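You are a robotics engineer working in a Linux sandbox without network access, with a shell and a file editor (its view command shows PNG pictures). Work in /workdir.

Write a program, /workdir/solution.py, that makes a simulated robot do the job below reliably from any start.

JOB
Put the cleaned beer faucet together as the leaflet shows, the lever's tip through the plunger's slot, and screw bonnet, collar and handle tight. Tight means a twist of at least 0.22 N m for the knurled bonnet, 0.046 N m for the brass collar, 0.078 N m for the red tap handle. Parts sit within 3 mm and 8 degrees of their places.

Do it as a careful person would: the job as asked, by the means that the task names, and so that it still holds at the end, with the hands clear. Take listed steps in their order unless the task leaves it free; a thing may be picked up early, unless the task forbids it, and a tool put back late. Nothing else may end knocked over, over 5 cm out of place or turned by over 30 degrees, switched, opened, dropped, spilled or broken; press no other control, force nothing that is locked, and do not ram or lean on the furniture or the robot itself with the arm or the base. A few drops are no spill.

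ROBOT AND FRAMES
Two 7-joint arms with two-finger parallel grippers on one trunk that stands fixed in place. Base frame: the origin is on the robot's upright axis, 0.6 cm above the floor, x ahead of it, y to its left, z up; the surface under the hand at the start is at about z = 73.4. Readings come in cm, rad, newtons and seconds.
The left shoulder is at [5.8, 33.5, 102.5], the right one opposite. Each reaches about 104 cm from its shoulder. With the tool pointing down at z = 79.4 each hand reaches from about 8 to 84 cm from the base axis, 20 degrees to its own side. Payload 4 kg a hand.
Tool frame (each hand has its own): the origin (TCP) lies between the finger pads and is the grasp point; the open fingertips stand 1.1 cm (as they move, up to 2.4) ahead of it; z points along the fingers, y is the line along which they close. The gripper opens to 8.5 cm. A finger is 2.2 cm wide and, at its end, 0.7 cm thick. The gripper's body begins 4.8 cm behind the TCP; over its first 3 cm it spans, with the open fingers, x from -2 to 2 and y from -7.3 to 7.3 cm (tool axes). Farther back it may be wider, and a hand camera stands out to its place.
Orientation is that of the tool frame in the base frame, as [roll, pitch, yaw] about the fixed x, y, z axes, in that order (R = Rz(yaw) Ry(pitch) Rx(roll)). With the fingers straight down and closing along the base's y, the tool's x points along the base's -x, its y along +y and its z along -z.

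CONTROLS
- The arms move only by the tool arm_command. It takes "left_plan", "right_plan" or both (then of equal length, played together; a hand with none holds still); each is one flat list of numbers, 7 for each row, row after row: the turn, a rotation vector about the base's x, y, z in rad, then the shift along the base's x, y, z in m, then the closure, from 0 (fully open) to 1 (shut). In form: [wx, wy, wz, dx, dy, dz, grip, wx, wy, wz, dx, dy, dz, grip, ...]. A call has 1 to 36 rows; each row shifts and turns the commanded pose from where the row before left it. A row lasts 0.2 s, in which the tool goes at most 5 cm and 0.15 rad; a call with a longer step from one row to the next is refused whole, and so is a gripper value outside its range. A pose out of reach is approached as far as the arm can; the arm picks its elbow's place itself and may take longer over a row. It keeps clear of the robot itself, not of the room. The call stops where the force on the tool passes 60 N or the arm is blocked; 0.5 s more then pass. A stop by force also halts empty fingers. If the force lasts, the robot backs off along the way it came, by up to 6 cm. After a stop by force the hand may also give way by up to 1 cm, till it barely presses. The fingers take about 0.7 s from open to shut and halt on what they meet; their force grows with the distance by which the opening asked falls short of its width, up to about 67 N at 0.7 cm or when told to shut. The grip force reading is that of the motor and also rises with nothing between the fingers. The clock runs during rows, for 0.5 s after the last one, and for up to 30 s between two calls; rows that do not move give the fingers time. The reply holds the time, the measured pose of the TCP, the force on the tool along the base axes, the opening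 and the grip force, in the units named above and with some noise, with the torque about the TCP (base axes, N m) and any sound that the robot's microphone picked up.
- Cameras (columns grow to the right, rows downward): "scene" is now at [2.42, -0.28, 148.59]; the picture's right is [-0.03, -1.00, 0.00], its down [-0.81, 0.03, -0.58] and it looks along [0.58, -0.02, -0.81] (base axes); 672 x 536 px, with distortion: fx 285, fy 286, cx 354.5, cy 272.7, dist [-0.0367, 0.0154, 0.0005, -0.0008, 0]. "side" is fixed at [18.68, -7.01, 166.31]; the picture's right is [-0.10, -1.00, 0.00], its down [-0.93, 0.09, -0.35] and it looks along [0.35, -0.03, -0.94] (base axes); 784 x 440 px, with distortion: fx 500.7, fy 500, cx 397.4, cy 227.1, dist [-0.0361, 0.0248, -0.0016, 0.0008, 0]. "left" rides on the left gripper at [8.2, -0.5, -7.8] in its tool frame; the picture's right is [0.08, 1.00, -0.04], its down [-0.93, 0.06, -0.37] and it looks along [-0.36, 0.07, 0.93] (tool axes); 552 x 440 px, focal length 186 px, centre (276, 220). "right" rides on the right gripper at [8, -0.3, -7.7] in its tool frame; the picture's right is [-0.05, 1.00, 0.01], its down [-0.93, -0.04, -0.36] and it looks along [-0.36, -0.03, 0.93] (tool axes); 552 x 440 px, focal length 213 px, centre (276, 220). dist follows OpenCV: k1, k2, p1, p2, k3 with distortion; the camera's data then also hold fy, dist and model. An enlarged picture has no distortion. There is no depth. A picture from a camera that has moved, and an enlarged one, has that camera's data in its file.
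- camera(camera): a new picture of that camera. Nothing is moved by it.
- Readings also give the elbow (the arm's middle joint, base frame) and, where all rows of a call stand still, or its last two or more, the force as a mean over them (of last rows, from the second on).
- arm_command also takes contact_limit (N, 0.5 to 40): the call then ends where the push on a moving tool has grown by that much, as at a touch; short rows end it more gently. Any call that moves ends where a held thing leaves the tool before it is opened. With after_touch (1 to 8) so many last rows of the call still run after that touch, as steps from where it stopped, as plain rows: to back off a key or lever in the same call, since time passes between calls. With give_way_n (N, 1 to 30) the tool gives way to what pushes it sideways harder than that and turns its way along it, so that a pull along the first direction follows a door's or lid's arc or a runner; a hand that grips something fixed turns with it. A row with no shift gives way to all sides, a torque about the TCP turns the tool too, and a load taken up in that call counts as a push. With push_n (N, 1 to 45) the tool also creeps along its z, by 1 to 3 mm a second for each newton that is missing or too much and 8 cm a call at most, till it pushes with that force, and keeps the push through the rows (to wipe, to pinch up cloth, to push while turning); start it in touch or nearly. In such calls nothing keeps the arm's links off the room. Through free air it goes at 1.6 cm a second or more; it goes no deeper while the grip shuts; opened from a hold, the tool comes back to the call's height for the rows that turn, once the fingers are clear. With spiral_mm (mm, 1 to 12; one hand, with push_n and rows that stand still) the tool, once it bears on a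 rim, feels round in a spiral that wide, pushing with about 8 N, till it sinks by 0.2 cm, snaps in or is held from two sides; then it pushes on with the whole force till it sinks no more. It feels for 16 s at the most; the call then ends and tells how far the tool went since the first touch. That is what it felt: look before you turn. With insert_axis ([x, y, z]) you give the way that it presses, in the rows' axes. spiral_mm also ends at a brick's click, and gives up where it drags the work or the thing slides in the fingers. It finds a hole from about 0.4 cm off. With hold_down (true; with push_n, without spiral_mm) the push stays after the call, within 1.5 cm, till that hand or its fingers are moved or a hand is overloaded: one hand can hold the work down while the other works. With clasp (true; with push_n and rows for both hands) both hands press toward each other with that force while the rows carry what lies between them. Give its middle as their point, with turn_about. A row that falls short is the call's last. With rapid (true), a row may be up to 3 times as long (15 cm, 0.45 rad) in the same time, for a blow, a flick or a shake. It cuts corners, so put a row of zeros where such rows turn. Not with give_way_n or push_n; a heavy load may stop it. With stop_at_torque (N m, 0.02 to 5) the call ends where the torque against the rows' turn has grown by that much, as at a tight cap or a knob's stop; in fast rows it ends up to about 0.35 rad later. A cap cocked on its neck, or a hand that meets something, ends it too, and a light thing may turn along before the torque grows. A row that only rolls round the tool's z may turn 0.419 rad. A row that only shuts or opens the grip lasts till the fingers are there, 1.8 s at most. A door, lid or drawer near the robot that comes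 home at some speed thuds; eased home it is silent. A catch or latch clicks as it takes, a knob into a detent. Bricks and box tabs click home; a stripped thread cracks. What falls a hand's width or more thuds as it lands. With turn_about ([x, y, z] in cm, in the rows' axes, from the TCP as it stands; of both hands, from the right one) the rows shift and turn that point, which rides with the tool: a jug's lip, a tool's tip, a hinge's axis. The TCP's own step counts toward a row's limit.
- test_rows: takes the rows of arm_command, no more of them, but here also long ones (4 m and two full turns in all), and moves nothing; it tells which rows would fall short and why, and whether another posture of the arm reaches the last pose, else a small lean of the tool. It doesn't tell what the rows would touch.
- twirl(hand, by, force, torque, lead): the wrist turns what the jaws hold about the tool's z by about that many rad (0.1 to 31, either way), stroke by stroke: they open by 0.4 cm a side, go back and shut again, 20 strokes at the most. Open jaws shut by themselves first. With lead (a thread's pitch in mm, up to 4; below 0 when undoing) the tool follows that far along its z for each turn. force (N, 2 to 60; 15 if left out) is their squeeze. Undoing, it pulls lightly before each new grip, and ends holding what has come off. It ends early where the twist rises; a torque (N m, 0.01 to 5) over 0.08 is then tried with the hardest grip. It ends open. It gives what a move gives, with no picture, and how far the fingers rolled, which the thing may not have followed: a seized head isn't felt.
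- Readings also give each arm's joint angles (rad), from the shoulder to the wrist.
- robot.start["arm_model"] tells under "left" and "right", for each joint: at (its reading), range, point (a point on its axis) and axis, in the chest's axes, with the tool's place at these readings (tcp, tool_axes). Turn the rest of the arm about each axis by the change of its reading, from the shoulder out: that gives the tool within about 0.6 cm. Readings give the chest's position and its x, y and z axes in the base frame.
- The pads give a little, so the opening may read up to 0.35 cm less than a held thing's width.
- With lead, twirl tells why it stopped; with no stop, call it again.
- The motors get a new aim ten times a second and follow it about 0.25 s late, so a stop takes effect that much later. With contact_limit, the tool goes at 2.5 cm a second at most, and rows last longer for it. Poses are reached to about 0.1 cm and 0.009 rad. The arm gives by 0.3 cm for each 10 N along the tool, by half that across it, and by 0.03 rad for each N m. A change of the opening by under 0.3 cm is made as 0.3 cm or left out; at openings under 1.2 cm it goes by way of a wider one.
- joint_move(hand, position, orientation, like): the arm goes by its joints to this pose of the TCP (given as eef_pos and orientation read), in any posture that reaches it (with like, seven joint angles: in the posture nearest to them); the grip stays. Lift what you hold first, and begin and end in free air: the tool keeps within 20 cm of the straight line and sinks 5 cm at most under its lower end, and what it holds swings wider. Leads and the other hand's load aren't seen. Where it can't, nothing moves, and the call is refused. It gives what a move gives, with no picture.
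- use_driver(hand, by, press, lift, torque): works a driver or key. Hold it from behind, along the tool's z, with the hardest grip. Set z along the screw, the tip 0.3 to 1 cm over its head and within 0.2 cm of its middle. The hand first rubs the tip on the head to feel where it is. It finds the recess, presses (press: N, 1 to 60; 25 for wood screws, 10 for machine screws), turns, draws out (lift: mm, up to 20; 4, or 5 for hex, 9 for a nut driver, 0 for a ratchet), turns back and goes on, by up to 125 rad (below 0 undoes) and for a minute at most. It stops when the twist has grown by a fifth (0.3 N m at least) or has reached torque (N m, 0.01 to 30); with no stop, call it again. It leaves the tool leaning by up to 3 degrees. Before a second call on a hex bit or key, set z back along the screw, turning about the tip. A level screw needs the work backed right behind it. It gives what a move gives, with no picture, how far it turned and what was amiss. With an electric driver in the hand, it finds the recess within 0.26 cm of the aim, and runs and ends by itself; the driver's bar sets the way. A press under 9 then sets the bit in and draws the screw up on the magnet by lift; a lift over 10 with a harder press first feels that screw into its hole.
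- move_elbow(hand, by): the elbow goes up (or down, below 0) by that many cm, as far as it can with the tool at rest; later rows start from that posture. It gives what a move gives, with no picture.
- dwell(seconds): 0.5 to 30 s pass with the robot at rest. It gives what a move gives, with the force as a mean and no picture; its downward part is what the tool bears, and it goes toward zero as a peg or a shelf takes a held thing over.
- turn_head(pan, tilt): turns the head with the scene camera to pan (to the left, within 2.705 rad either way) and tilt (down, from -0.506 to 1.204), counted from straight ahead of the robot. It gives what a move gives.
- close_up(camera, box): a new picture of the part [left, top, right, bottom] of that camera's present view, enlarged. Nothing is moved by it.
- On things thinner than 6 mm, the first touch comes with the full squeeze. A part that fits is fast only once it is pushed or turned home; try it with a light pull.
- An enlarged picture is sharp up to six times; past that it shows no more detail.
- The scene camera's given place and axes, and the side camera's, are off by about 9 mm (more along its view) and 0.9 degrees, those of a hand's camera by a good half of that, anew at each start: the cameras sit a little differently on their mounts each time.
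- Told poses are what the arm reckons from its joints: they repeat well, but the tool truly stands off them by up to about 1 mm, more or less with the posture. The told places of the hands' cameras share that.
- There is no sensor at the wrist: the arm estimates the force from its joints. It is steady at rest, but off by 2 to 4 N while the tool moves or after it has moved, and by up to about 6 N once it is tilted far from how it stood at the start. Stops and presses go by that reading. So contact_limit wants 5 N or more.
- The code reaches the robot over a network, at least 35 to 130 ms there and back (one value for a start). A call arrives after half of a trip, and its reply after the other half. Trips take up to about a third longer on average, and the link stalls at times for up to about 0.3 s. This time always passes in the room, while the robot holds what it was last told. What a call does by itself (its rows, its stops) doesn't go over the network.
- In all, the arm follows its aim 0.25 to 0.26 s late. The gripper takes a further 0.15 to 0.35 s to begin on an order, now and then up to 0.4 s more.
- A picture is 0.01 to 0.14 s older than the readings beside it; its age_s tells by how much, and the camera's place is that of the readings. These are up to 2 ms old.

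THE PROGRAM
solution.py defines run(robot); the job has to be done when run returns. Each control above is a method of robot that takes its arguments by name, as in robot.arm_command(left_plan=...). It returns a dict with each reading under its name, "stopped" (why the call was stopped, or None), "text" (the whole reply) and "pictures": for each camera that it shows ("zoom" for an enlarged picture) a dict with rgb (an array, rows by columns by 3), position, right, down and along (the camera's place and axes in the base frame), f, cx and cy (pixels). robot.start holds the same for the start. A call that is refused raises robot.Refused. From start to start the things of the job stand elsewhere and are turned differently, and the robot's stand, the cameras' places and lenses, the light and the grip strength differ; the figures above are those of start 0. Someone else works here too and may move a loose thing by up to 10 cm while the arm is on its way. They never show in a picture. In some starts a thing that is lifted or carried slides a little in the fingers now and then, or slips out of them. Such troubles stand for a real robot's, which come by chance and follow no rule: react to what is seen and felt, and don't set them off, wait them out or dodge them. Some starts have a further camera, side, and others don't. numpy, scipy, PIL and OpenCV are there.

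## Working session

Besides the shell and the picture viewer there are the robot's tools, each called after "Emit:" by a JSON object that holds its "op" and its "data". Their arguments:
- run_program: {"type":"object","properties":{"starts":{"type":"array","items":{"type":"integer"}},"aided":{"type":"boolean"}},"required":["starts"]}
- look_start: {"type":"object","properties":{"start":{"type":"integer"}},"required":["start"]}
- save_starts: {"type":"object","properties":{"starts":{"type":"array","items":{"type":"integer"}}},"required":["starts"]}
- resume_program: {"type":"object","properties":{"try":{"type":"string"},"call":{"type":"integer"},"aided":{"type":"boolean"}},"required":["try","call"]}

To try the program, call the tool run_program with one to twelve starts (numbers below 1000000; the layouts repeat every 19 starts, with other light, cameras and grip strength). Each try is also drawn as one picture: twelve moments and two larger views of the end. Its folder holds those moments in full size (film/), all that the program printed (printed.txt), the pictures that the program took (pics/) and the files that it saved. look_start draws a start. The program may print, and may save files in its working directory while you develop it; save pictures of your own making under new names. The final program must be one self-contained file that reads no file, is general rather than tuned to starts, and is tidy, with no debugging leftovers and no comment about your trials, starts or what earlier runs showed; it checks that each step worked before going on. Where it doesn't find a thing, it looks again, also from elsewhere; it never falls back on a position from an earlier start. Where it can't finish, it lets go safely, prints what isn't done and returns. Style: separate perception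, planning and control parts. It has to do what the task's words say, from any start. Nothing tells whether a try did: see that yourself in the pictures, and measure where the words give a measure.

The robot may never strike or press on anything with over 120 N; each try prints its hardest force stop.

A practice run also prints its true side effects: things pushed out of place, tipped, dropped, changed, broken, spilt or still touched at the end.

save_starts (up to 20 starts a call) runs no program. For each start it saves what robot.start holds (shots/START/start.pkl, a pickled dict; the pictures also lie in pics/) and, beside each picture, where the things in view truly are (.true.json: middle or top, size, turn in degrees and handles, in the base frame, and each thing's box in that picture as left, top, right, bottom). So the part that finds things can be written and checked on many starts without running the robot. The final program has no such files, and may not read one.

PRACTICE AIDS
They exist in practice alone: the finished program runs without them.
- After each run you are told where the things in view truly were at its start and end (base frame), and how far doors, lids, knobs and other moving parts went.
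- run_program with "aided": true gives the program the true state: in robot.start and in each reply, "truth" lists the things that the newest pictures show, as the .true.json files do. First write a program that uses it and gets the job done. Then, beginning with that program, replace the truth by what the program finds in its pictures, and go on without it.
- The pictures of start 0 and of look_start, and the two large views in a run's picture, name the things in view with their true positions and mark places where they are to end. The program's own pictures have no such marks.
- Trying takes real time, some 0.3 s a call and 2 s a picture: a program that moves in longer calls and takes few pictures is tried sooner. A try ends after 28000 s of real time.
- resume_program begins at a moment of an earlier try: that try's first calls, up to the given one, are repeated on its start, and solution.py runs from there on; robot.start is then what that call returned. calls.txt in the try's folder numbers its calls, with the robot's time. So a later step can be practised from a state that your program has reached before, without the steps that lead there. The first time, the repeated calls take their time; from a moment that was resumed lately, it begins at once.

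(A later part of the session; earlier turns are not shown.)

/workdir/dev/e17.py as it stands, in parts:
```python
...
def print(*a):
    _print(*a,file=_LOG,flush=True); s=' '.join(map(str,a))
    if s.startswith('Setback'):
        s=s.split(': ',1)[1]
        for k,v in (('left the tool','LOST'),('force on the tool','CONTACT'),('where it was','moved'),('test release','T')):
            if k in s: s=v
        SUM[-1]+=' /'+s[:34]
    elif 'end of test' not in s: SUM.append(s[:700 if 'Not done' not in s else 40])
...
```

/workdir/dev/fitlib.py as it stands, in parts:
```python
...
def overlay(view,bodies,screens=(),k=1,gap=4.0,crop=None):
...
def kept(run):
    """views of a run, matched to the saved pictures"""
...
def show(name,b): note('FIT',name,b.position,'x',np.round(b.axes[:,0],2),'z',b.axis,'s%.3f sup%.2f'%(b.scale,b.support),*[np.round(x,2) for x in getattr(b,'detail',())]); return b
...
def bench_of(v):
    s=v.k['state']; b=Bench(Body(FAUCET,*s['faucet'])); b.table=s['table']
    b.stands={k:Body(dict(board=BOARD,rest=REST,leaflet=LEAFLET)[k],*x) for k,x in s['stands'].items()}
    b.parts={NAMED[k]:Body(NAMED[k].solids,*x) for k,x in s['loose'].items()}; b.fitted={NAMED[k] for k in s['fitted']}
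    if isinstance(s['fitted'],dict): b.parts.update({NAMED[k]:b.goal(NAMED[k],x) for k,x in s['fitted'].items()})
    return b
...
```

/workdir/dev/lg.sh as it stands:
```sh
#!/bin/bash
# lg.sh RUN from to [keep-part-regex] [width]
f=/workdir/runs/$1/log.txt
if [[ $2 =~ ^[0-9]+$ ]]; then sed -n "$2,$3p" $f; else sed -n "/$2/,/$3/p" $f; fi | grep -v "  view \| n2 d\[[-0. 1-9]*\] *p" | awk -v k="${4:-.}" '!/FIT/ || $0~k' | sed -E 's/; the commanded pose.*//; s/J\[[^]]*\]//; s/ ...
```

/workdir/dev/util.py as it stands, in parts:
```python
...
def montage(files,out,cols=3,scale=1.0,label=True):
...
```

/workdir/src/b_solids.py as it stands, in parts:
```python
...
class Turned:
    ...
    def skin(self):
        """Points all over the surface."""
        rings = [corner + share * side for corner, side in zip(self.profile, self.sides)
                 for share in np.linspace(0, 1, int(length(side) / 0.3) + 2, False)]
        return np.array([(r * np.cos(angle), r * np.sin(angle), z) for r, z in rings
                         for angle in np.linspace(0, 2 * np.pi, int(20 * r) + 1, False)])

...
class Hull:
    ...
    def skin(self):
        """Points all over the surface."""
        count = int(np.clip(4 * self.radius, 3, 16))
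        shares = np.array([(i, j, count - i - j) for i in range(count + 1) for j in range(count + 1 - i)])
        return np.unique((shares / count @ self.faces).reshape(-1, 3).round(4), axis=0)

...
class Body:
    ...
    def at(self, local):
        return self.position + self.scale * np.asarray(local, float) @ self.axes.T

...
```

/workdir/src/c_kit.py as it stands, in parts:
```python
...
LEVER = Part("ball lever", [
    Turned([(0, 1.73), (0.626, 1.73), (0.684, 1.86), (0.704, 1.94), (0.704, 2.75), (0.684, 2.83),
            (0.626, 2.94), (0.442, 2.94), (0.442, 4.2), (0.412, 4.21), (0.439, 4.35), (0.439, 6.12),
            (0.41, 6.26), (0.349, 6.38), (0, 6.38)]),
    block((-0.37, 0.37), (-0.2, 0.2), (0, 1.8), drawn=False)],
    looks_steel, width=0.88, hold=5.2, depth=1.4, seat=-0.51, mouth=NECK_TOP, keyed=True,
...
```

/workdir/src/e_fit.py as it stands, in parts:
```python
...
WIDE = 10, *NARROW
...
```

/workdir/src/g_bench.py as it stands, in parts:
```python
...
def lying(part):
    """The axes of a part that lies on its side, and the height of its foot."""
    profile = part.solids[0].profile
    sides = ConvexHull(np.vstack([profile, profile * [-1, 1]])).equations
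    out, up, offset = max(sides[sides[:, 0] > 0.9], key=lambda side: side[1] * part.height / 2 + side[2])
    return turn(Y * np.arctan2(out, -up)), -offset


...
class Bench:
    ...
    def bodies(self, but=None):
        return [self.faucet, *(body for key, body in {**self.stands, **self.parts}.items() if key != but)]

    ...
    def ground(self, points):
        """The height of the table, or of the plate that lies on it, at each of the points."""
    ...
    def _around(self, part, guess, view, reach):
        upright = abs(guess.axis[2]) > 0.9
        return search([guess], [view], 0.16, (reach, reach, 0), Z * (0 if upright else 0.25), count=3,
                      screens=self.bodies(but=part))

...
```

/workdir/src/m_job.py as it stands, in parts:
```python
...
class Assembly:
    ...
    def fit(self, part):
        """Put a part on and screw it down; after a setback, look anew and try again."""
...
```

```bash
cd /workdir && sed -n 232,440p runs/030_start103/log.txt | grep -E "plan|roll|TRUE|Setback" | cut -c1-150; echo; n=$(grep -n "## pick" runs/030_start104/log.txt | head -1 | cut -d: -f1); dev/lg.sh 030_start104 $n 250 "plunger|held" 170 | cut -c1-150 | tail -90
```

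```text
    plan valve plunger room_on_rest 2.4712296569099026 right [-0.026 -0.155  0.    -0.167] makeshift_holds 6.625699826475647
    roll 18.0 0.9646518900146321
    plan valve plunger room_on_rest 3.760954498820859 right [-0.01  -0.157  0.    -3.207] makeshift_holds 6.625699826475646
    roll -2.0 0.9281080400448897
    TRUE valve plunger ([78.1, -11.6, 76.4], 84.0, 149, [74.9, 77.9])
Setback with the valve plunger: it can't be put on as it is held.
    plan valve plunger room_on_rest 2.8712296569099025 right [-0.026 -0.155  0.    -0.167] makeshift_holds 6.625699826475647
    roll -4.0 0.9032144395658307
    TRUE valve plunger ([78.4, -11.8, 76.3], 81.0, 169, [75.2, 77.5])
Setback with the valve plunger: it can't be put on as it is held.
    plan valve plunger room_on_rest 2.835002508573005 right [-0.052 -0.31   0.    -3.309] makeshift_holds 6.625699826475648
    roll -6.000000000000001 0.9451224542689174
    TRUE valve plunger ([78.5, -11.8, 76.3], 80.0, 175, [75.3, 77.4])
Setback with the valve plunger: it can't be put on as it is held.
    plan valve plunger room_on_rest 3.1240315718102947 right [-0.052 -0.31   0.    -0.167] makeshift_holds 6.625699826475648
    roll -6.000000000000001 0.850555585812589
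    TRUE valve plunger ([78.4, -11.8, 76.4], 80.0, 175, [75.2, 77.5])
Setback with the valve plunger: stopped in row 6 (right hand): the held thing left the tool; the commanded pose is now the measured one.
    TRUE valve plunger ([78.4, -11.7, 76.3], 80.0, 169, [75.2, 77.5])
    plan valve plunger room_on_rest 3.102597952089432 right [-0.05  -0.31   0.    -3.301] makeshift_holds 6.625699826475645
    roll -12.000000000000002 0.9331173363593621
    TRUE valve plunger ([78.4, -11.7, 76.3], 80.0, 169, [75.2, 77.5])
Setback with the valve plunger: it can't be put on as it is held.
    plan valve plunger room_on_rest 3.3783936726940857 right [-0.049 -0.31   0.    -0.155] makeshift_holds 6.625699826475645
    roll -12.000000000000002 0.8648546483482309
    TRUE valve plunger ([78.4, -11.5, 76.3], 81.0, 169, [75.2, 77.5])
Setback with the valve plunger: it can't be put on as it is held.

 FIT plunger [35.08 -15.83 74.90] z [-0.03 0.94 0.32] sup0.20 0.2 0.83 ERR[-16.35 1.85 -0.8]
 FIT plunger [35.12 -15.47 74.90] z [-0.03 0.94 0.31] sup0.19 0.19 0.83 ERR[-16.3 2.21 -0.82]
 FIT plunger [35.94 -9.84 74.91] z [-0.04 0.94 0.32] sup0.19 0.19 0.88 ERR[-15.5 7.84 -0.79]
 FIT plunger [38.28 7.2 75.] z [-0.16 -0.98 0.07] sup0.18 0.18 0.93 ERR[-13.59 18.39 -1.54]
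 FIT plunger [97.56 -72.88 75.] z [-0.00 0.99 0.07] sup0.12 0.12 0.94 ERR[46.26 -55.03 -1.54]
 FIT plunger [98.26 -69.67 74.92] z [-0.38 0.86 0.31] sup0.11 0.11 0.91 ERR[45.66 -52.25 -0.82]
 FIT plunger [39.62 15.54 74.80] z [-0.38 -0.74 0.54] sup0.25 0.25 0.85 ERR[-12.98 27.54 -0.15]
 FIT plunger [38.73 9.36 74.79] z [-0.38 -0.73 0.55] sup0.24 0.24 0.89 ERR[-13.87 21.38 -0.15]
 FIT plunger [79.29 69.90 75.] z [-0.75 -0.64 0.07] sup0.00 0.24 0.0 ERR[25.45 82.22 -1.54]
 FIT plunger [80.29 63.41 75.] z [-0.58 0.81 0.07] sup0.00 0.16 0.0 ERR[27.04 80.64 -1.54]
 [188.9] l n18 d[28.15 -54.91 -11.05] p[68.11 2.96 89.03] lean[-0. 0.00] yaw1.59 f[0.9 0.2 0.9] w4.0 g0.2 
 FIT plunger [59.74 -8.74 77.77] z [-0.11 0.94 -0.30] sup0.01 0.01 0.31 ERR[8.05 8.93 -0.06]
 FIT plunger [59.51 -11.50 76.37] z [-0.11 0.99 -0.05] sup0.00 0.0 0.8 ERR[7.82 6.33 -0.61]
 [194.0] l n1 d[-0.04 -0.13 0.08] p[68. 2.84 89.12] lean[-0.00 0.00] yaw1.59 f[0.3 -0.7 -0.9] w4.0 g0.2 
 [198.2] l n17 d[-28.11 55.04 10.97] p[39.84 57.86 100.14] lean[-0.00 0.00] yaw2.20 f[1.5 0.8 -0.4] w4.0 g0.0 
 [202.0] r n16 d[28.15 47.09 -11.11] p[68.26 -10.9 88.85] lean[-0. -0.00] yaw-1.60 f[-0.2 1.6 -0.3] w4.05 g0.0 
 FIT plunger [48.67 -12.32 76.98] z [0.68 -0.70 -0.16] sup0.51 0.51 0.78 ERR[-0.31 -0.2 -0.37]
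 FIT plunger [54.76 -17.42 77.01] z [-0.67 0.73 0.] sup0.29 0.29 0.65 ERR[1.19 -0.45 0.21]
 [207.0] r n1 d[0.11 0.01 -0.04] p[68.38 -10.95 88.89] lean[0.00 -0.00] yaw-1.60 f[-0.2 1.5 -0.5] w4.05 g0.0 
 [210.8] r n16 d[-28.26 -47.1 11.15] p[40.11 -58.11 100.01] lean[0.00 -0.00] yaw-2.19 f[-0.3 1.7 -0.2] w4.05 g0.1 
 [214.0] l n12 d[24.25 -29.48 -11.21] p[64.11 28.45 88.86] lean[-0. 0.00] yaw1.60 f[-0.7 0.3 -1.7] w4.0 g0.1 
 FIT plunger [54.7 21.75 75.66] z [0.81 -0.17 0.55] sup0.14 0.22 0.26 ERR[6.14 35.67 0.74]
 FIT plunger [51.94 24.49 75.16] z [0.76 -0.29 0.56] sup0.12 0.16 0.29 ERR[3.23 38.01 0.27]
 [220.0] l n6 d[0. -14. 0.] p[64.12 14.43 88.8] lean[-0. 0.00] yaw1.60 f[-1.1 1.6 -1.8] w4.0 g0.1 
 FIT plunger [54.19 27.82 75.85] z [0.93 0.33 0.07] sup0.13 0.2 0.27 ERR[6.05 43.46 -0.69]
 FIT plunger [54.17 27.70 75.82] z [0.93 0.33 0.07] sup0.11 0.16 0.27 ERR[6.04 43.33 -0.71]
 [225.0] l n1 d[-0.13 -0.09 0.01] p[64.05 14.32 88.89] lean[-0.00 0.01] yaw1.60 f[-0.7 0.7 -0.2] w4.0 g0.0 
 [228.5] l n14 d[-24.12 43.57 11.2] p[39.77 57.91 100.04] lean[-0.00 -0.] yaw2.20 f[1.3 0.8 -3.4] w4.0 g0.1 
 [232.4] r n16 d[18.49 49.25 -11.21] p[58.62 -8.71 88.74] lean[-0. -0.00] yaw-1.59 f[-1. 0.3 -0.8] w4.05 g0.1 
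 FIT plunger [54.16 -16.90 77.01] z [-0.73 0.68 0.] sup0.38 0.38 0.85 ERR[0.41 -0.1 0.21]
 FIT plunger [47.04 -14.52 75.66] z [0.93 -0.33 0.07] sup0.23 0.23 0.85 ERR[-1.1 -1.14 -0.88]
 [238.3] r n6 d[0. -14. -0.] p[58.63 -22.77 88.82] lean[0.00 -0.00] yaw-1.59 f[-0.7 0. -1.6] w4.05 g0.1 
 FIT plunger [48.80 -12.22 76.39] z [0.70 -0.70 -0.06] sup0.51 0.51 0.7 ERR[-0.13 -0.11 -0.62]
 FIT plunger [48.73 -12.35 75.66] z [0.71 -0.69 0.07] sup0.50 0.5 0.7 ERR[-0.15 -0.18 -0.88]
 [243.6] r n1 d[0.14 -0.02 0.03] p[58.72 -22.72 88.78] lean[-0. -0.00] yaw-1.59 f[-0.9 0. -1.6] w4.05 g0.0 
 [246.5] r n12 d[-18.63 -35.23 11.18] p[40.13 -58.01 100.03] lean[-0.00 -0.00] yaw-2.19 f[-0.8 0.6 0.] w4.05 g0.1 
 FIT plunger [40.66 -43.49 77.77] z [0.66 -0.61 -0.41] sup0.30 0.3 0.66 ERR[-8.38 -31.06 -0.43]
 FIT plunger [40.74 -43.41 77.90] z [0.63 -0.63 -0.44] sup0.29 0.29 0.66 ERR[-8.43 -31.05 -0.39]
 FIT plunger [58.84 -48.00 74.80] z [0.48 -0.69 0.53] sup0.21 0.21 0.56 ERR[9.19 -35.84 -0.21]
 FIT plunger [58.78 -49.28 75.] z [0.93 -0.34 0.07] sup0.20 0.2 0.91 ERR[10.64 -35.94 -1.54]
 FIT plunger [75.05 -32.76 74.82] z [-0.48 0.69 0.53] sup0.13 0.13 1.0 ERR[22.13 -15.92 -0.19]
 FIT plunger [67.86 -52.59 75.] z [0.7 0.71 0.07] sup0.11 0.11 0.92 ERR[18.92 -35.71 -1.54]
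 FIT plunger [53.81 -17.01 77.01] z [-0.79 0.61 0.] sup0.34 0.34 0.57 ERR[-0.15 -0.45 0.21]
 FIT plunger [50.19 -13.74 77.01] z [0.68 -0.72 0.] sup0.27 0.27 0.69 ERR[1.2 -1.69 0.21]
 FIT plunger [53.80 -17.00 77.01] z [-0.77 0.62 0.] sup0.35 0.35 0.6 ERR[-0.12 -0.39 0.21]
 FIT plunger [50.20 -13.74 77.01] z [0.67 -0.74 0.] sup0.20 0.2 0.69 ERR[1.17 -1.74 0.21]
 FIT plunger [85.93 -22.94 75.] z [0.24 0.96 0.07] sup0.33 0.53 0.25 ERR[35.47 -5.19 -1.54]
 FIT plunger [86.20 -23.01 75.02] z [0.21 0.97 0.07] sup0.32 0.47 0.27 ERR[35.63 -5.24 -1.53]
 FIT plunger [48.96 -12.49 77.90] z [0.68 -0.64 -0.33] sup0.49 0.49 0.67 ERR[-0.04 -0.18 -0.02]
 FIT plunger [53.81 -17.02 77.01] z [-0.78 0.61 0.] sup0.33 0.33 0.57 ERR[-0.14 -0.46 0.21]
 FIT plunger [54.48 -17.31 77.01] z [-0.78 0.62 0.] sup0.30 0.3 0.57 ERR[0.55 -0.72 0.21]
 FIT plunger [50.25 -13.88 77.01] z [0.65 -0.75 0.] sup0.19 0.19 0.67 ERR[1.16 -1.92 0.21]
 FIT plunger [76.71 -5.66 75.] z [-0.98 0.15 0.07] sup0.04 0.04 0.94 ERR[22.1 9.35 -1.54]
 FIT plunger [74.80 -6.12 74.93] z [-0.91 0.27 0.28] sup0.02 0.02 0.87 ERR[20.42 9.3 -0.91]
 FIT plunger [33.76 17.76 77.00] z [0.95 -0.04 -0.29] sup0.19 0.24 0.31 ERR[-14.32 32.11 -0.78]
 FIT plunger [33.56 18.39 75.] z [0.98 -0.15 0.07] sup0.14 0.22 0.25 ERR[-14.43 32.36 -1.54]
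 FIT plunger [61.51 21.30 75.66] z [-0.80 -0.16 0.56] sup0.13 0.14 0.4 ERR[7.49 35.26 0.77]
 FIT plunger [60.94 22.61 75.66] z [-0.70 -0.42 0.56] sup0.08 0.08 0.4 ERR[7.28 35.67 0.77]
 FIT plunger [70.30 19.77 75.] z [-0.08 0.99 0.07] sup0.14 0.14 0.97 ERR[18.72 37.61 -1.54]
 FIT plunger [68.44 20.40 77.09] z [0.30 0.90 -0.30] sup0.13 0.13 0.93 ERR[18.17 37.94 -0.74]
 FIT plunger [41.30 27.90 74.93] z [-0.29 -0.90 0.31] sup0.25 0.25 0.85 ERR[-10.99 39.37 -0.82]
 FIT plunger [42.33 35.04 74.91] z [-0.29 -0.89 0.32] sup0.25 0.25 0.87 ERR[-9.97 46.52 -0.8]
 FIT plunger [65.30 19.35 75.85] z [-0.27 0.96 0.07] sup0.01 0.02 0.28 ERR[13.09 37.09 -0.69]
 FIT plunger [63.56 29.30 75.85] z [0.49 -0.86 0.07] sup0.00 0.01 0.38 ERR[13.93 40.89 -0.69]
 FIT plunger [71.76 30.83 75.] z [-0.34 -0.93 0.07] sup0.15 0.15 0.87 ERR[19.29 42.19 -1.54]
 FIT plunger [70.06 19.74 75.] z [0.00 0.99 0.07] sup0.14 0.14 0.95 ERR[18.78 37.6 -1.54]
 FIT plunger [48.67 -12.32 76.98] z [0.68 -0.70 -0.16] sup0.51 0.51 0.78 ERR[-0.31 -0.2 -0.37]
 TRUE plunger ([51.3, -14.5, 76.8], -47.0, 26, [74.9, 78.6])
## pick plunger cpu 201
 plan plunger seats 2.45 right [0. 0. 0. -0.79] makeshift_holds 2.00
 [312.4] r n14 d[12.26 41.99 -11.11] p[52.45 -15.95 88.92] lean[0. 0.00] yaw-0.79 f[-0.6 0.5 -1.] w3.04 g0.1 
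 FIT plunger [49.15 -12.22 76.98] z [0.67 -0.72 -0.16] sup0.68 0.68 0.63 ERR[0.12 -0.15 -0.37]
 FIT plunger [49.10 -12.16 77.01] z [0.67 -0.72 -0.13] sup0.66 0.66 0.63 ERR[0.07 -0.11 -0.23]
 [316.4] r n3 d[0.41 0.02 -7.14] cl12 p[52.8 -15.96 81.69] lean[-0. -0.00] yaw-0.81 f[0. 1.1 -0.4] w3.04 g0.1 
 FIT plunger [49.22 -12.27 76.98] z [0.67 -0.72 -0.16] sup0.60 0.6 0.55 ERR[0.18 -0.21 -0.37]
 FIT plunger [49.12 -12.16 77.08] z [0.67 -0.72 -0.13] sup0.57 0.57 0.54 ERR[0.09 -0.11 -0.17]
 roll 28.0 0.69
 plan plunger seats 3.78 right [0.11 0.11 0. -0.82] proper_holds 2.00
 [318.6] r n5 d[0.94 -1. 7.3] p[53.8 -16.94 89.01] lean[0.11 0.11] yaw-0.81 f[-0.5 -0.7 -0.7] w3.04 g0.1 
 FIT plunger [49.09 -12.14 76.98] z [0.66 -0.72 -0.16] sup0.65 0.65 0.67 ERR[0.04 -0.08 -0.37]
 FIT plunger [49.06 -12.11 77.02] z [0.67 -0.72 -0.13] sup0.62 0.62 0.68 ERR[0.02 -0.06 -0.24]
 [322.6] r n3 d[-0.14 0.12 -7.22] cl12 p[53.61 -16.84 81.81] lean[0.11 0.11] yaw-0.82 f[-0.4 1.3 -0.5] w3.04 g0.1 
 FIT plunger [49.17 -12.21 76.98] z [0.66 -0.72 -0.16] sup0.55 0.55 0.61 ERR[0.12 -0.16 -0.37]
 FIT plunger [49.11 -12.14 77.08] z [0.67 -0.72 -0.13] sup0.55 0.55 0.62 ERR[0.08 -0.1 -0.17]
 roll -12.00 0.86
 [326.3] r n10 d[0.09 -0.13 -3.9] cl10 p[53.73 -16.94 77.9] lean[0.11 0.11] yaw-0.82 f[-0.5 -0.5 0.1] w3.04 g0.0 
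 [330.6] r n4 d[0. 0. 0.] {'push_n': 4} p[53.54 -16.83 77.72] lean[0.11 0.11] yaw-0.82 f[0.6 -0. 3.1] w3.04 g0.0 
 [332.8] r n4 d[0. 0. 0.] {'push_n': 4} p[53.61 -16.81 77.77] lean[0.11 0.10] yaw-0.82 f[0.6 -0.1 4.2] w2.36 g93.3 
 TRUE plunger ([51.3, -14.5, 76.8], -46.0, 30, [74.7, 78.9])
Setback with the plunger: the jaws closed to 2.4 cm, not to 2.0.
```

```bash
cd /workdir && cat dev/w.py dev/v.py; sed -n 61,82p runs/030_start104/log.txt | grep -v "view\|FIT" | cut -c1-170; python3 dev/w.py 0.75 030_start104:240 030_start104:244 030_start104:100
```

```text
# w.py scale RUN:line ... : the last view before each log line
exec(open('/workdir/dev/fitlib.py').read())
k=float(sys.argv[1]); ims=[]; C={}
for a in sys.argv[2:]:
    r,n=a.split(':'); L=open(f'/workdir/runs/{r}/log.txt').read().split('\n')[:int(n)]
    i=int([l for l in L if l.startswith('    view ')][-1].split()[1])
    if r not in C: C[r]=kept(r)
    ims.append(C[r][i].rgb[:, :][:440*2]); print(a,i)
ims=[cv2.resize(m,(552,440),interpolation=cv2.INTER_AREA) for m in ims]
montage(ims,'/workdir/tmp/a.png',cols=3,scale=k)
# v.py RUN scale n1 n2 ... : montage of kept views
exec(open('/workdir/dev/fitlib.py').read())
V=kept(sys.argv[1]); k=float(sys.argv[2])
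montage([V[int(n)].rgb for n in sys.argv[3:]],'/workdir/tmp/a.png',cols=3,scale=k)
## pick valve plunger cpu 49
    plan valve plunger seats 0.39677853990832507 right [ 0.     0.     0.    -0.775] proper_holds 2.0083346514005083
  [90.5] r n13 d[ 15.29  39.4  -11.11]  p[ 55.29 -18.54  88.89] lean[0.    0.003] yaw-0.776 f[ 0.4  0.1 -0.2] w2.99 g0.1 J[ 0.   0.7 -0.4  1.5  0.3  1.   1.8] 
  [94.3] r n3 d[ 0.15  0.04 -6.37] {'contact_limit': 12} p[ 55.4  -18.56  82.54] lean[0.    0.003] yaw-0.777 f[-0.9 -0.2 -0.5] w2.99 g0.0  
    roll -2.0 0.9557062600634807
  [97.5] r n11 d[ 0.01  0.01 -4.2 ] {'contact_limit': 10} p[ 55.37 -18.52  78.34] lean[0.    0.003] yaw-0.767 f[-0.2  1.5 -1.2] w2.99 g0.0 J[ 0.1  0.8 -0.4  1.6  0.4  0.8
  [98.5] r n2 d[0.03 0.03 0.01]  p[ 55.49 -18.5   78.36] lean[0.002 0.001] yaw-0.768 f[-0.4  1.3 -1.6] w2.99 g0.0  
  [100.3] r n3 d[0. 0. 0.]  p[ 55.5  -18.49  78.35] lean[0.002 0.001] yaw-0.768 f[-0.2  1.4 -1.6] w2.01 g60.8  
    TRUE valve plunger ([53.3, -16.4, 77.1], -43.0, 2, [76.0, 78.1])
  [102.1] r n6 d[0.  0.  2.4] {'contact_limit': 20} p[ 55.47 -18.49  80.76] lean[0.002 0.001] yaw-0.768 f[ 0.1  0.8 -2.2] w2.01 g60.8  
## insert valve plunger cpu 50
  [103.5] r n13 d[1.24 4.6  4.31]  p[ 55.82 -16.96  81.79] lean[0.001 0.002] yaw-1.079 f[ 0.4  0.5 -0.9] w1.21 g0.1 J[ 0.1  0.8 -0.3  1.5  0.3  0.9  1.5] stopped in row 5
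Setback with the valve plunger: stopped in row 5 (right hand): the held thing left the tool; the commanded pose is now the measured one.
## recover valve plunger cpu 50
  [104.9] r n3 d[0. 0. 0.]  p[ 55.84 -16.95  81.78] lean[0.002 0.001] yaw-1.077 f[ 0.6  1.1 -0.4] w3.04 g0.0  
  [106.2] r n4 d[0.02 0.01 4.19]  p[ 55.88 -16.96  86.06] lean[0.002 0.001] yaw-1.077 f[-1.5 -0.4 -0.4] w3.04 g0.6  
030_start104:240 60
030_start104:244 60
030_start104:100 24
```

View /workdir/tmp/a.png

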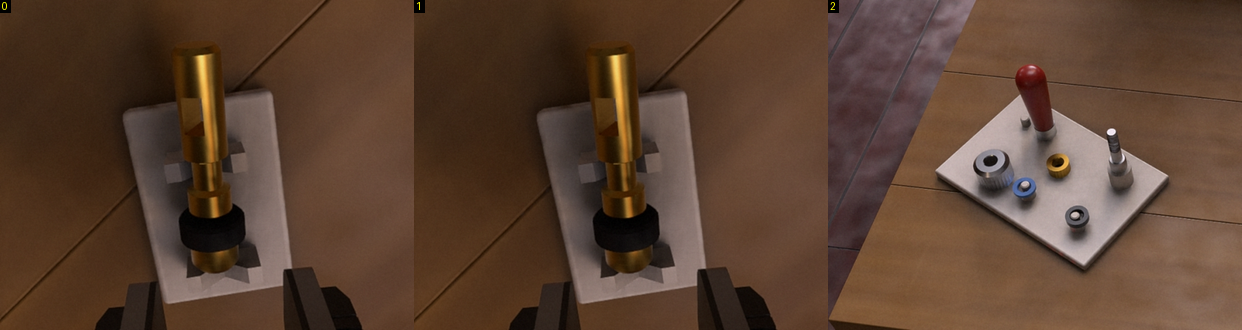

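```bash
cd /workdir && cat dev/fitlib.py && sed -n 1015,1035p runs/029_start105/log.txt | cut -c1-200
```

```text
import sys,pickle; sys.path.insert(0,'/workdir/dev')
import glob
for _f in sorted(glob.glob('/workdir/src/[a-z]_*.py')): exec(compile(open(_f).read(),_f,'exec'))
from util import montage, load
np.set_printoptions(precision=3, suppress=True, linewidth=200)
def overlay(view,bodies,screens=(),k=1,gap=4.0,crop=None):
    im=cv2.resize(view.rgb,None,fx=k,fy=k,interpolation=cv2.INTER_CUBIC)
    allp=[]
    for b in bodies:
        t=Trace(b,view,4,[x for x in list(bodies)+list(screens) if x is not b],gap)
        if not len(t.local): continue
        o,w=t.nearest_edges(2)
        for p,oo,ww in zip(t.pixels,o,w):
            q=(p+.5)*k-.5; allp.append(q)
            im[int(round(q[1])),int(round(q[0]))]=(0,255,0) if abs(oo)<1.2 and ww>.2 else (255,0,255)
            if k>1: cv2.circle(im,(int(round(q[0]*16)),int(round(q[1]*16))),12,(0,255,0) if abs(oo)<1.2 and ww>.2 else (255,0,255),-1,cv2.LINE_AA,4)
    if crop and allp:
        allp=np.array(allp); a=np.maximum(allp.min(0)-crop,0).astype(int); b=(allp.max(0)+crop).astype(int); im=im[a[1]:b[1],a[0]:b[0]]
    return im
def genfit(make,x0,sig,spreads=(8,5,3,2,1.5,1.5),verbose=True):
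    """make(x)-> list of (body,view,error,screens). Slow generic fit, shape may depend on x."""
    from scipy.spatial import cKDTree
    x=np.array(x0,float); sig=np.array(sig,float)
    for sp in spreads:
        items=make(x); tr=[]
        for b,v,e,sc in items:
            v.mount.error=e; t=Trace(b,v,int(2*sp+2),sc); tr.append((t,)+t.nearest_edges(sp))
        J=[]
        for i in range(len(x)):
            h=sig[i]*1e-3; x2=x.copy(); x2[i]+=h; col=[]
            for (b,v,e,sc),(t,o,w),(b0,_,e0,_) in zip(make(x2),tr,items):
                loc=t.local
                if b.solids is not b0.solids and len(loc):
                    v.mount.error=e0
                    if not hasattr(t,'idx'):
                        t.eye=b0.local(v.eye); t.sp=5*v.pixel_size(b0.position)
                        t.raw=[s.origin+s.edges((t.eye-s.origin)@s.axes,t.sp)[0]@s.axes.T for s in b0.solids if s.drawn]
                        t.idx=cKDTree(np.vstack(t.raw)).query(loc)[1]
                    raw=[]
                    for s,s0,r0 in zip([s for s in b.solids if s.drawn],[s for s in b0.solids if s.drawn],t.raw):
                        same=np.array_equal(s.origin,s0.origin) and (np.array_equal(s.profile,s0.profile) if hasattr(s,'profile') else np.array_equal(s.corners,s0.corners))
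                        r=r0 if same else s.origin+s.edges((t.eye-s.origin)@s.axes,t.sp)[0]@s.axes.T
                        raw.append(r if r.shape==r0.shape and np.abs(r-r0).max(initial=0)<50*h else r0)
                    loc=np.vstack(raw)[t.idx]
                col.append(((v.project(b.at(loc),e)-t.pixels)*t.normals).sum(1)/1e-3)
            J.append(np.concatenate(col))
        J=np.array(J).T; o=np.concatenate([a[1] for a in tr]); w=np.concatenate([a[2] for a in tr])
        d=np.zeros(len(x)); z=(x-x0)/sig
        for it in range(8):
            r=o-J@d; ww=w/(1+(r/(sp*.4))**2)**2*.1
            H=J.T@(J*ww[:,None])+np.eye(len(x)); d=np.linalg.solve(H,J.T@(ww*o)-z)
        x=x+d*sig; r=o-J@d
        if verbose: print(sp,'n',len(o),'inl',round(float((w*(abs(r)<1.2)).mean()),3),'rms',round(float(np.sqrt((ww*r*r).sum()/ww.sum())),3))
    for b,v,e,sc in make(x): v.mount.error=e
    return x,np.sqrt(np.diag(np.linalg.inv(H)))*sig
class LazyView(View):
    def __init__(self): pass
    def __getattr__(self,name):
        if name.startswith('__') or 'rgb' in self.__dict__: raise AttributeError(name)
        from PIL import Image
        k=self.k; mt=Mount(); mt.error=k['e']; View.__init__(self,dict(k['pic'],rgb=np.array(Image.open(self.file).convert('RGB'))),mt)
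        if k['side']!='scene': self.hand=Body(gripper(round(k['w'],1)),*(k.get('hand') or (k['p'],k['R'])))
        return getattr(self,name)
    def __copy__(self):
        self.rgb; v=LazyView(); v.__dict__.update(self.__dict__); return v
def kept(run):
    """views of a run, matched to the saved pictures"""
    import json
    d=glob.glob(f'/workdir/runs/{run}')[0]; K=pickle.load(open(d+'/kept.pkl','rb'))
    files=sorted(glob.glob(d+'/pics/*.png'),key=lambda f:int(f.split('/')[-1].split('_')[0]))
    meta=[json.load(open(f[:-4]+'.json')) for f in files]; out=[]; used=set()
    for i,k in enumerate(K):
        v=LazyView(); v.k=k; v.tag=k['tag']; v.side=k['side']; v.width=k['w']; v.number=i; v.truth=k['truth']; out.append(v)
        for j,(f,m) in enumerate(zip(files,meta)):
            if j not in used and m['f']==k['pic']['f'] and m['cx']==k['pic']['cx'] and m['cy']==k['pic']['cy'] and np.allclose(m['position'],k['pic']['position']) and m.get('age_s')==k['pic'].get('age_s'):
                used.add(j); v.file=f; break
    return out
QUIET=[False]
def note(*a):
    if not QUIET[0]: print('   ',*a)
def show(name,b): note('FIT',name,b.position,'x',np.round(b.axes[:,0],2),'z',b.axis,'s%.3f sup%.2f'%(b.scale,b.support),*[np.round(x,2) for x in getattr(b,'detail',())]); return b
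NAMED={p.name:p for p in PARTS}
def bench_of(v):
    s=v.k['state']; b=Bench(Body(FAUCET,*s['faucet'])); b.table=s['table']
    b.stands={k:Body(dict(board=BOARD,rest=REST,leaflet=LEAFLET)[k],*x) for k,x in s['stands'].items()}
    b.parts={NAMED[k]:Body(NAMED[k].solids,*x) for k,x in s['loose'].items()}; b.fitted={NAMED[k] for k in s['fitted']}
    if isinstance(s['fitted'],dict): b.parts.update({NAMED[k]:b.goal(NAMED[k],x) for k,x in s['fitted'].items()})
    return b
def part_of(v): return NAMED[v.tag.split(' ',1)[1]]
def held_of(v): return Body(part_of(v).solids,*v.k['state']['held']) if v.k['state']['held'] else None
    FIT ball lever [51.951 25.222 74.995] x [1. 0. 0.] z [0. 0. 1.] s0.931 sup0.22 0.22 1.0 [0.61 0.61 0.58]  ERR[-3.55 24.82  3.27]
    view 193 head
    FIT ball lever [81.3   25.355 74.25 ] x [1. 0. 0.] z [0. 0. 1.] s0.931 sup0.25 0.25 1.0 [1.09 1.01 0.93]  ERR[25.8  24.95  2.52]
    FIT ball lever [82.616 25.756 74.25 ] x [1. 0. 0.] z [0. 0. 1.] s0.931 sup0.25 0.25 1.0 [1.1  1.01 0.93]  ERR[27.12 25.36  2.52]
    FIT ball lever [56.324 -2.542 75.105] x [ 0.02 -0.07 -1.  ] z [-0.258  0.963 -0.074] s0.931 sup0.63 0.63 0.94 [0.73 0.68 0.64]  ERR[ 0.06 -0.08  0.19]
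    TRUE ball lever ([55.5, 0.4, 74.7], -96.0, 94, [73.8, 75.6])
## pick ball lever cpu 724
    plan ball lever seats 3.565357800457592 left [-0.661 -0.177  0.     1.832] proper_holds 0.8194387842783019
  [1301.4] l n17 d[ 14.9  -55.21 -12.51]  p[55.02  2.69 87.35] lean[-0.666 -0.174] yaw1.824 f[-0.3  0.9 -3.3] w1.85 g0.1 J[ 0.   0.7 -0.4  1.8 -0.9  0.5  1.8] 
    view 194 left
    FIT ball lever [56.891 -2.404 75.105] x [ 0.02 -0.07 -1.  ] z [-0.253  0.965 -0.074] s0.931 sup0.42 0.42 1.0 [1.02 0.82 0.71]  ERR[0.64 0.06 0.19]
    FIT ball lever [56.85  -2.339 75.105] x [ 0.02 -0.07 -1.  ] z [-0.247  0.966 -0.077] s0.931 sup0.39 0.39 1.0 [1.03 0.82 0.72]  ERR[0.61 0.13 0.18]
    FIT ball lever [55.763 -0.145 74.25 ] x [1. 0. 0.] z [0. 0. 1.] s0.931 sup0.37 0.37 1.0 [1.   0.88 0.8 ]  ERR[ 0.26 -0.55  2.52]
    FIT ball lever [63.266  5.282 75.577] x [-0.01  0.08 -1.  ] z [ 0.091 -0.993 -0.078] s0.931 sup0.35 0.35 1.0 [1.07 1.09 1.14]  ERR[8.03 1.93 0.64]
  [1309.6] l n3 d[ 0.6   0.15 -6.57] {'contact_limit': 12} p[55.6   2.83 80.83] lean[-0.666 -0.174] yaw1.824 f[-0.7  0.9 -1.4] w1.85 g0.0  
    view 195 left
    FIT ball lever [56.033 -2.567 75.105] x [ 0.02 -0.07 -1.  ] z [-0.256  0.964 -0.074] s0.931 sup0.34 0.34 1.0 [0.89 0.82 0.75]  ERR[-0.23 -0.1   0.19]
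    FIT ball lever [56.031 -2.566 75.132] x [ 0.01 -0.06 -1.  ] z [-0.256  0.965 -0.062] s0.931 sup0.31 0.31 1.0 [0.9  0.83 0.74]  ERR[-0.23 -0.1   0.25]
Setback with the ball lever: the ball lever isn't where it was.
## recover ball lever cpu 729
  [1312.0] l n3 d[0. 0. 0.]  p[55.6   2.83 80.84] lean[-0.666 -0.174] yaw1.824 f[-0.8  1.  -1.4] w1.85 g0.1  
```

```bash
cd /workdir && cat > tmp/x1.py <<'E'
exec(open('/workdir/dev/fitlib.py').read())
V=kept('029_start105'); ims=[]
for n in (194,195):
    v=V[n]; b=bench_of(v); p=b.parts[LEVER]
    print(b.table, b.scale, lying(LEVER)[1], p.position, b.ground(p.middle))
    f=fit(p,[v],0.3,0.05,screens=b.bodies(but=LEVER),spreads=(20,14)+WIDE); show('free',f); print(f.at(Z*LEVER.height/2), f.skin[:,2].min())
    t=b._around(LEVER,p,v,1.0)[0]; show('around',t)
    ims+= [overlay(v,[t]+b.bodies(but=LEVER)),overlay(v,[f])]
montage(ims,'/workdir/tmp/a.png',cols=2,scale=1)
E
OMP_NUM_THREADS=1 python3 tmp/x1.py
```

```text
74.25043468446563 0.9311804366798885 0.9174142622454002 [56.324 -2.542 75.105] 74.25043468446563
    FIT free [56.408 -2.461 75.096] x [ 0.02 -0.07 -1.  ] z [-0.247  0.966 -0.075] s0.931 sup0.20
[55.674  0.409 74.874] 74.2512501614601
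    FIT around [56.891 -2.404 75.105] x [ 0.02 -0.07 -1.  ] z [-0.253  0.965 -0.074] s0.931 sup0.40
74.25043468446563 0.9311804366798885 0.9174142622454002 [56.891 -2.404 75.105] 74.25043468446563
    FIT free [56.863 -2.339 75.076] x [ 0.02 -0.07 -1.  ] z [-0.27   0.96  -0.076] s0.931 sup0.20
[56.061  0.513 74.849] 74.22672558071464
    FIT around [56.033 -2.567 75.105] x [ 0.02 -0.07 -1.  ] z [-0.256  0.964 -0.074] s0.931 sup0.32
```

View /workdir/tmp/a.png

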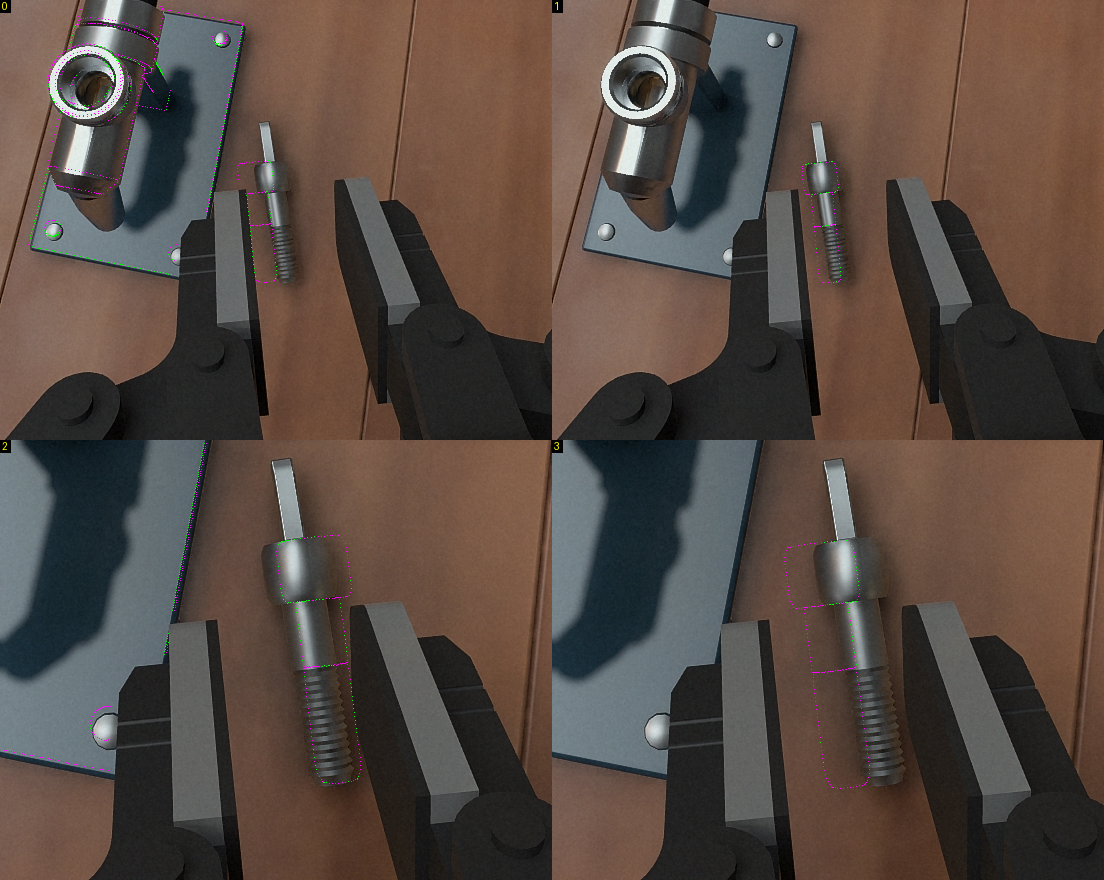

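```bash
cd /workdir && cat dev/t7.py dev/t11.py dev/t10.py; ls runs | tr '\n' ' '; df -h . | tail -1
```

```text
exec(open('/workdir/dev/fitlib.py').read())
import time
QUIET[0]=True
CAND=[]
_l=Bench._likeliest
def lk(self,part,c,view):
    r=_l(self,part,c,view); CAND[:]=c; return r
Bench._likeliest=lk
def rep(part,truth):
    e=[length(b.at(Z*part.height/2)-truth[part.name]['centre']) for b in CAND]
    t=max([b.support for b,x in zip(CAND,e) if x<.5],default=0); n=max([b.support for b,x in zip(CAND,e) if .5<=x<2],default=0); f=max([b.support for b,x in zip(CAND,e) if x>=2],default=0)
    return '%s %.2f/%.2f/%.2f%s'%(part.name.split()[0 if part in WASHERS else -1][:5],t,n,f,'!' if t<max(n,f) else '')
if __name__=='__main__':
  for r in sys.argv[1:]:
    V=kept(r); T=V[0].truth
    for v in V:
        for k,x in v.truth.items(): T.setdefault(k,x)
    S=[v for v in V if v.tag=='stock'][:3]; out=[]; t0=time.time()
    b=bench_of(S[1]); b.follow_board(S[1])
    for part in (HANDLE, BONNET, LEVER, BLUE_WASHER, BLACK_WASHER, COLLAR, PLUNGER):
        f=b.find(part,S[1 if part.stand=='board' else 2],b.stands[part.stand].position,11 if part.stand=='board' else 4)
        if f: b.parts[part]=f
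        out.append(rep(part,T))
    print(r,*out,'%.0fs'%(time.time()-t0),flush=True)
# track on nominal pick views
exec(open('/workdir/dev/fitlib.py').read())
QUIET[0]=True
import collections; T=collections.defaultdict(list)
for r in sys.argv[1:]:
    V=kept(r)
    for part in PARTS:
        for j,v in enumerate([v for v in V if v.tag=='pick '+part.name][:2]):
            b=bench_of(v); f=b.track(part,v,(1.2,.8)[j])
            if not f or f.support<.5: print(r,v.number,part.name,j,b.parts[part].middle,v.truth[part.name]['centre'])
            T[part.name,j].append((f.support,*(f.at(Z*part.height/2)-v.truth[part.name]['centre'])) if f else (0,9,9,9))
for k in T:
    a=np.array(T[k]); print(k,'sup',np.sort(a[:,0])[[0,1,-1]].round(2),'err',abs(a[:,1:]).max(0).round(2))
# review: support for the part that is there, and for the next one, which isn't
exec(open('/workdir/dev/fitlib.py').read())
QUIET[0]=True; S=[]
_l=Bench._likeliest
def lk(self,part,c,view):
    c2=[copy.copy(b) for b in c]; _l(self,part,c,view); weigh_anew(c2,view,self.bodies(but=part)); _l(self,part,c2,view)
    a,b=best_of(c),best_of(c2); S[:]=a.support,b.support,self.along(part,b)-self.along(part,a); return None
Bench._likeliest=lk
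import collections; T=collections.defaultdict(list)
for r in sys.argv[1:]:
    V=kept(r)
    for i,part in enumerate(PARTS):
        vs=[v for v in V if v.tag=='insert '+part.name and not v.k['state']['held']][-1:]+[v for v in V if v.tag=='tighten '+part.name][-1:]
        for v in vs:
            b=bench_of(v); b.review(part,v); T[part.name,'there'].append(list(S))
        if vs and i<6:
            b=bench_of(v); nxt=PARTS[i+1]; b.parts[part]=b.goal(part,part.tight or part.seat); b.fitted.add(part); b.parts[nxt]=b.goal(nxt,nxt.seat); b.review(nxt,v); T[nxt.name,'absent'].append(list(S))
for k in sorted(T):
    a=np.array(T[k]); print(k,'old %.2f..%.2f new %.2f..%.2f'%(a[:,0].min(),a[:,0].max(),a[:,1].min(),a[:,1].max()),'d %.2f'%abs(a[:,2]).max() if k[1]=='there' else '')
002_start1 003_start0 004_start0 005_start0 006_start0 006_start1 006_start2 006_start3 006_start4 006_start5 006_start6 006_start7 006_start8 006_start9 007_start10 007_start11 007_start12 007_start13 007_start14 007_start15 007_start16 007_start17 007_start18 007_start19 008_start0 009_start0 010_start0 011_start0 012_start0 013_start0 014_start0 015_start0 016_start0 017_start0 018_start11 018_start8 019_start11 019_start13 019_start16 019_start8 020_start11 020_start13 020_start8 021_start16 021_start22 021_start33 021_start8 022_start0 023_start0 024_start0 025_start0 026_start101 026_start102 026_start103 026_start104 026_start105 026_start106 027_start107 027_start108 027_start109 027_start110 028_start101 028_start102 028_start105 028_start106 029_start0 029_start105 029_start13 029_start16 030_start103 030_start104 030_start109 030_start111 030_start112 030_start113 /dev/vda        252G  4.2G   77G   6% /
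```

```bash
cd /workdir && cat > tmp/x2.py <<'E'
exec(open('/workdir/dev/fitlib.py').read())
M=np.array([[1,1,1],[1,0,-1],[1,-2,1]],np.float32); M/=np.linalg.norm(M,axis=1,keepdims=True)
for r,ns in (('029_start105',(194,195,20)),('030_start104',(60,24)),('030_start111',(30,18)),('030_start113',(30,18))):
  V=kept(r)
  for n in ns:
    v=V[n]; t=v.tone@M.T
    g=[np.median(abs(t[:,2:,c]-t[:,:-2,c]))/2 for c in range(3)]
    t2=cv2.GaussianBlur(t,(0,0),1.2); g2=[np.median(abs(t2[:,2:,c]-t2[:,:-2,c]))/2 for c in range(3)]
    print(r,n,v.side,round(v.grain,3),np.round(g,3),np.round(g2,3), v.rgb.shape)
V=kept('029_start105'); v=V[195]; t=v.tone@M.T
print(np.round(t[185:195,278:345:2].mean(0).T,1))
E
OMP_NUM_THREADS=1 python3 tmp/x2.py
```

```text
029_start105 194 left 0.068 [0.059 0.016 0.013] [0.037 0.009 0.007] (440, 552, 3)
029_start105 195 left 0.067 [0.059 0.016 0.013] [0.034 0.009 0.006] (440, 552, 3)
029_start105 20 right 0.033 [0.03  0.008 0.005] [0.026 0.006 0.004] (440, 552, 3)
030_start104 60 right 0.051 [0.045 0.013 0.01 ] [0.026 0.007 0.005] (440, 552, 3)
030_start104 24 scene 0.06 [0.053 0.014 0.012] [0.03  0.008 0.006] (538, 672, 3)
030_start111 30 right 0.035 [0.03  0.009 0.007] [0.019 0.005 0.003] (440, 552, 3)
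030_start111 18 right 0.044 [0.039 0.012 0.009] [0.026 0.008 0.005] (440, 552, 3)
030_start113 30 left 0.027 [0.024 0.006 0.005] [0.018 0.004 0.003] (440, 552, 3)
030_start113 18 right 0.026 [0.023 0.007 0.005] [0.016 0.005 0.003] (440, 552, 3)
[[14.7 14.4 14.1 14.  14.  13.9 14.3 15.  15.8 17.  18.7 20.8 22.6 23.3 22.7 21.  18.9 17.  15.6 14.8 14.5 14.3 14.2 14.1 14.1 14.  13.7 12.6 12.7 13.1 13.5 14.  14.1 14.3]
 [ 1.1  1.1  1.1  1.   0.9  0.7  0.5  0.4  0.3  0.3  0.2  0.  -0.1 -0.3 -0.3 -0.3 -0.2 -0.2 -0.1 -0.   0.1  0.3  0.4  0.5  0.7  0.9  1.1  1.1  1.   1.1  1.2  1.2  1.2  1.2]
 [ 0.2  0.2  0.2  0.1  0.1  0.   0.   0.  -0.   0.   0.  -0.  -0.1 -0.1 -0.1 -0.1 -0.1 -0.1 -0.1 -0.1 -0.  -0.1 -0.   0.  -0.   0.   0.   0.1  0.1  0.2  0.2  0.1  0.1  0.2]]
```

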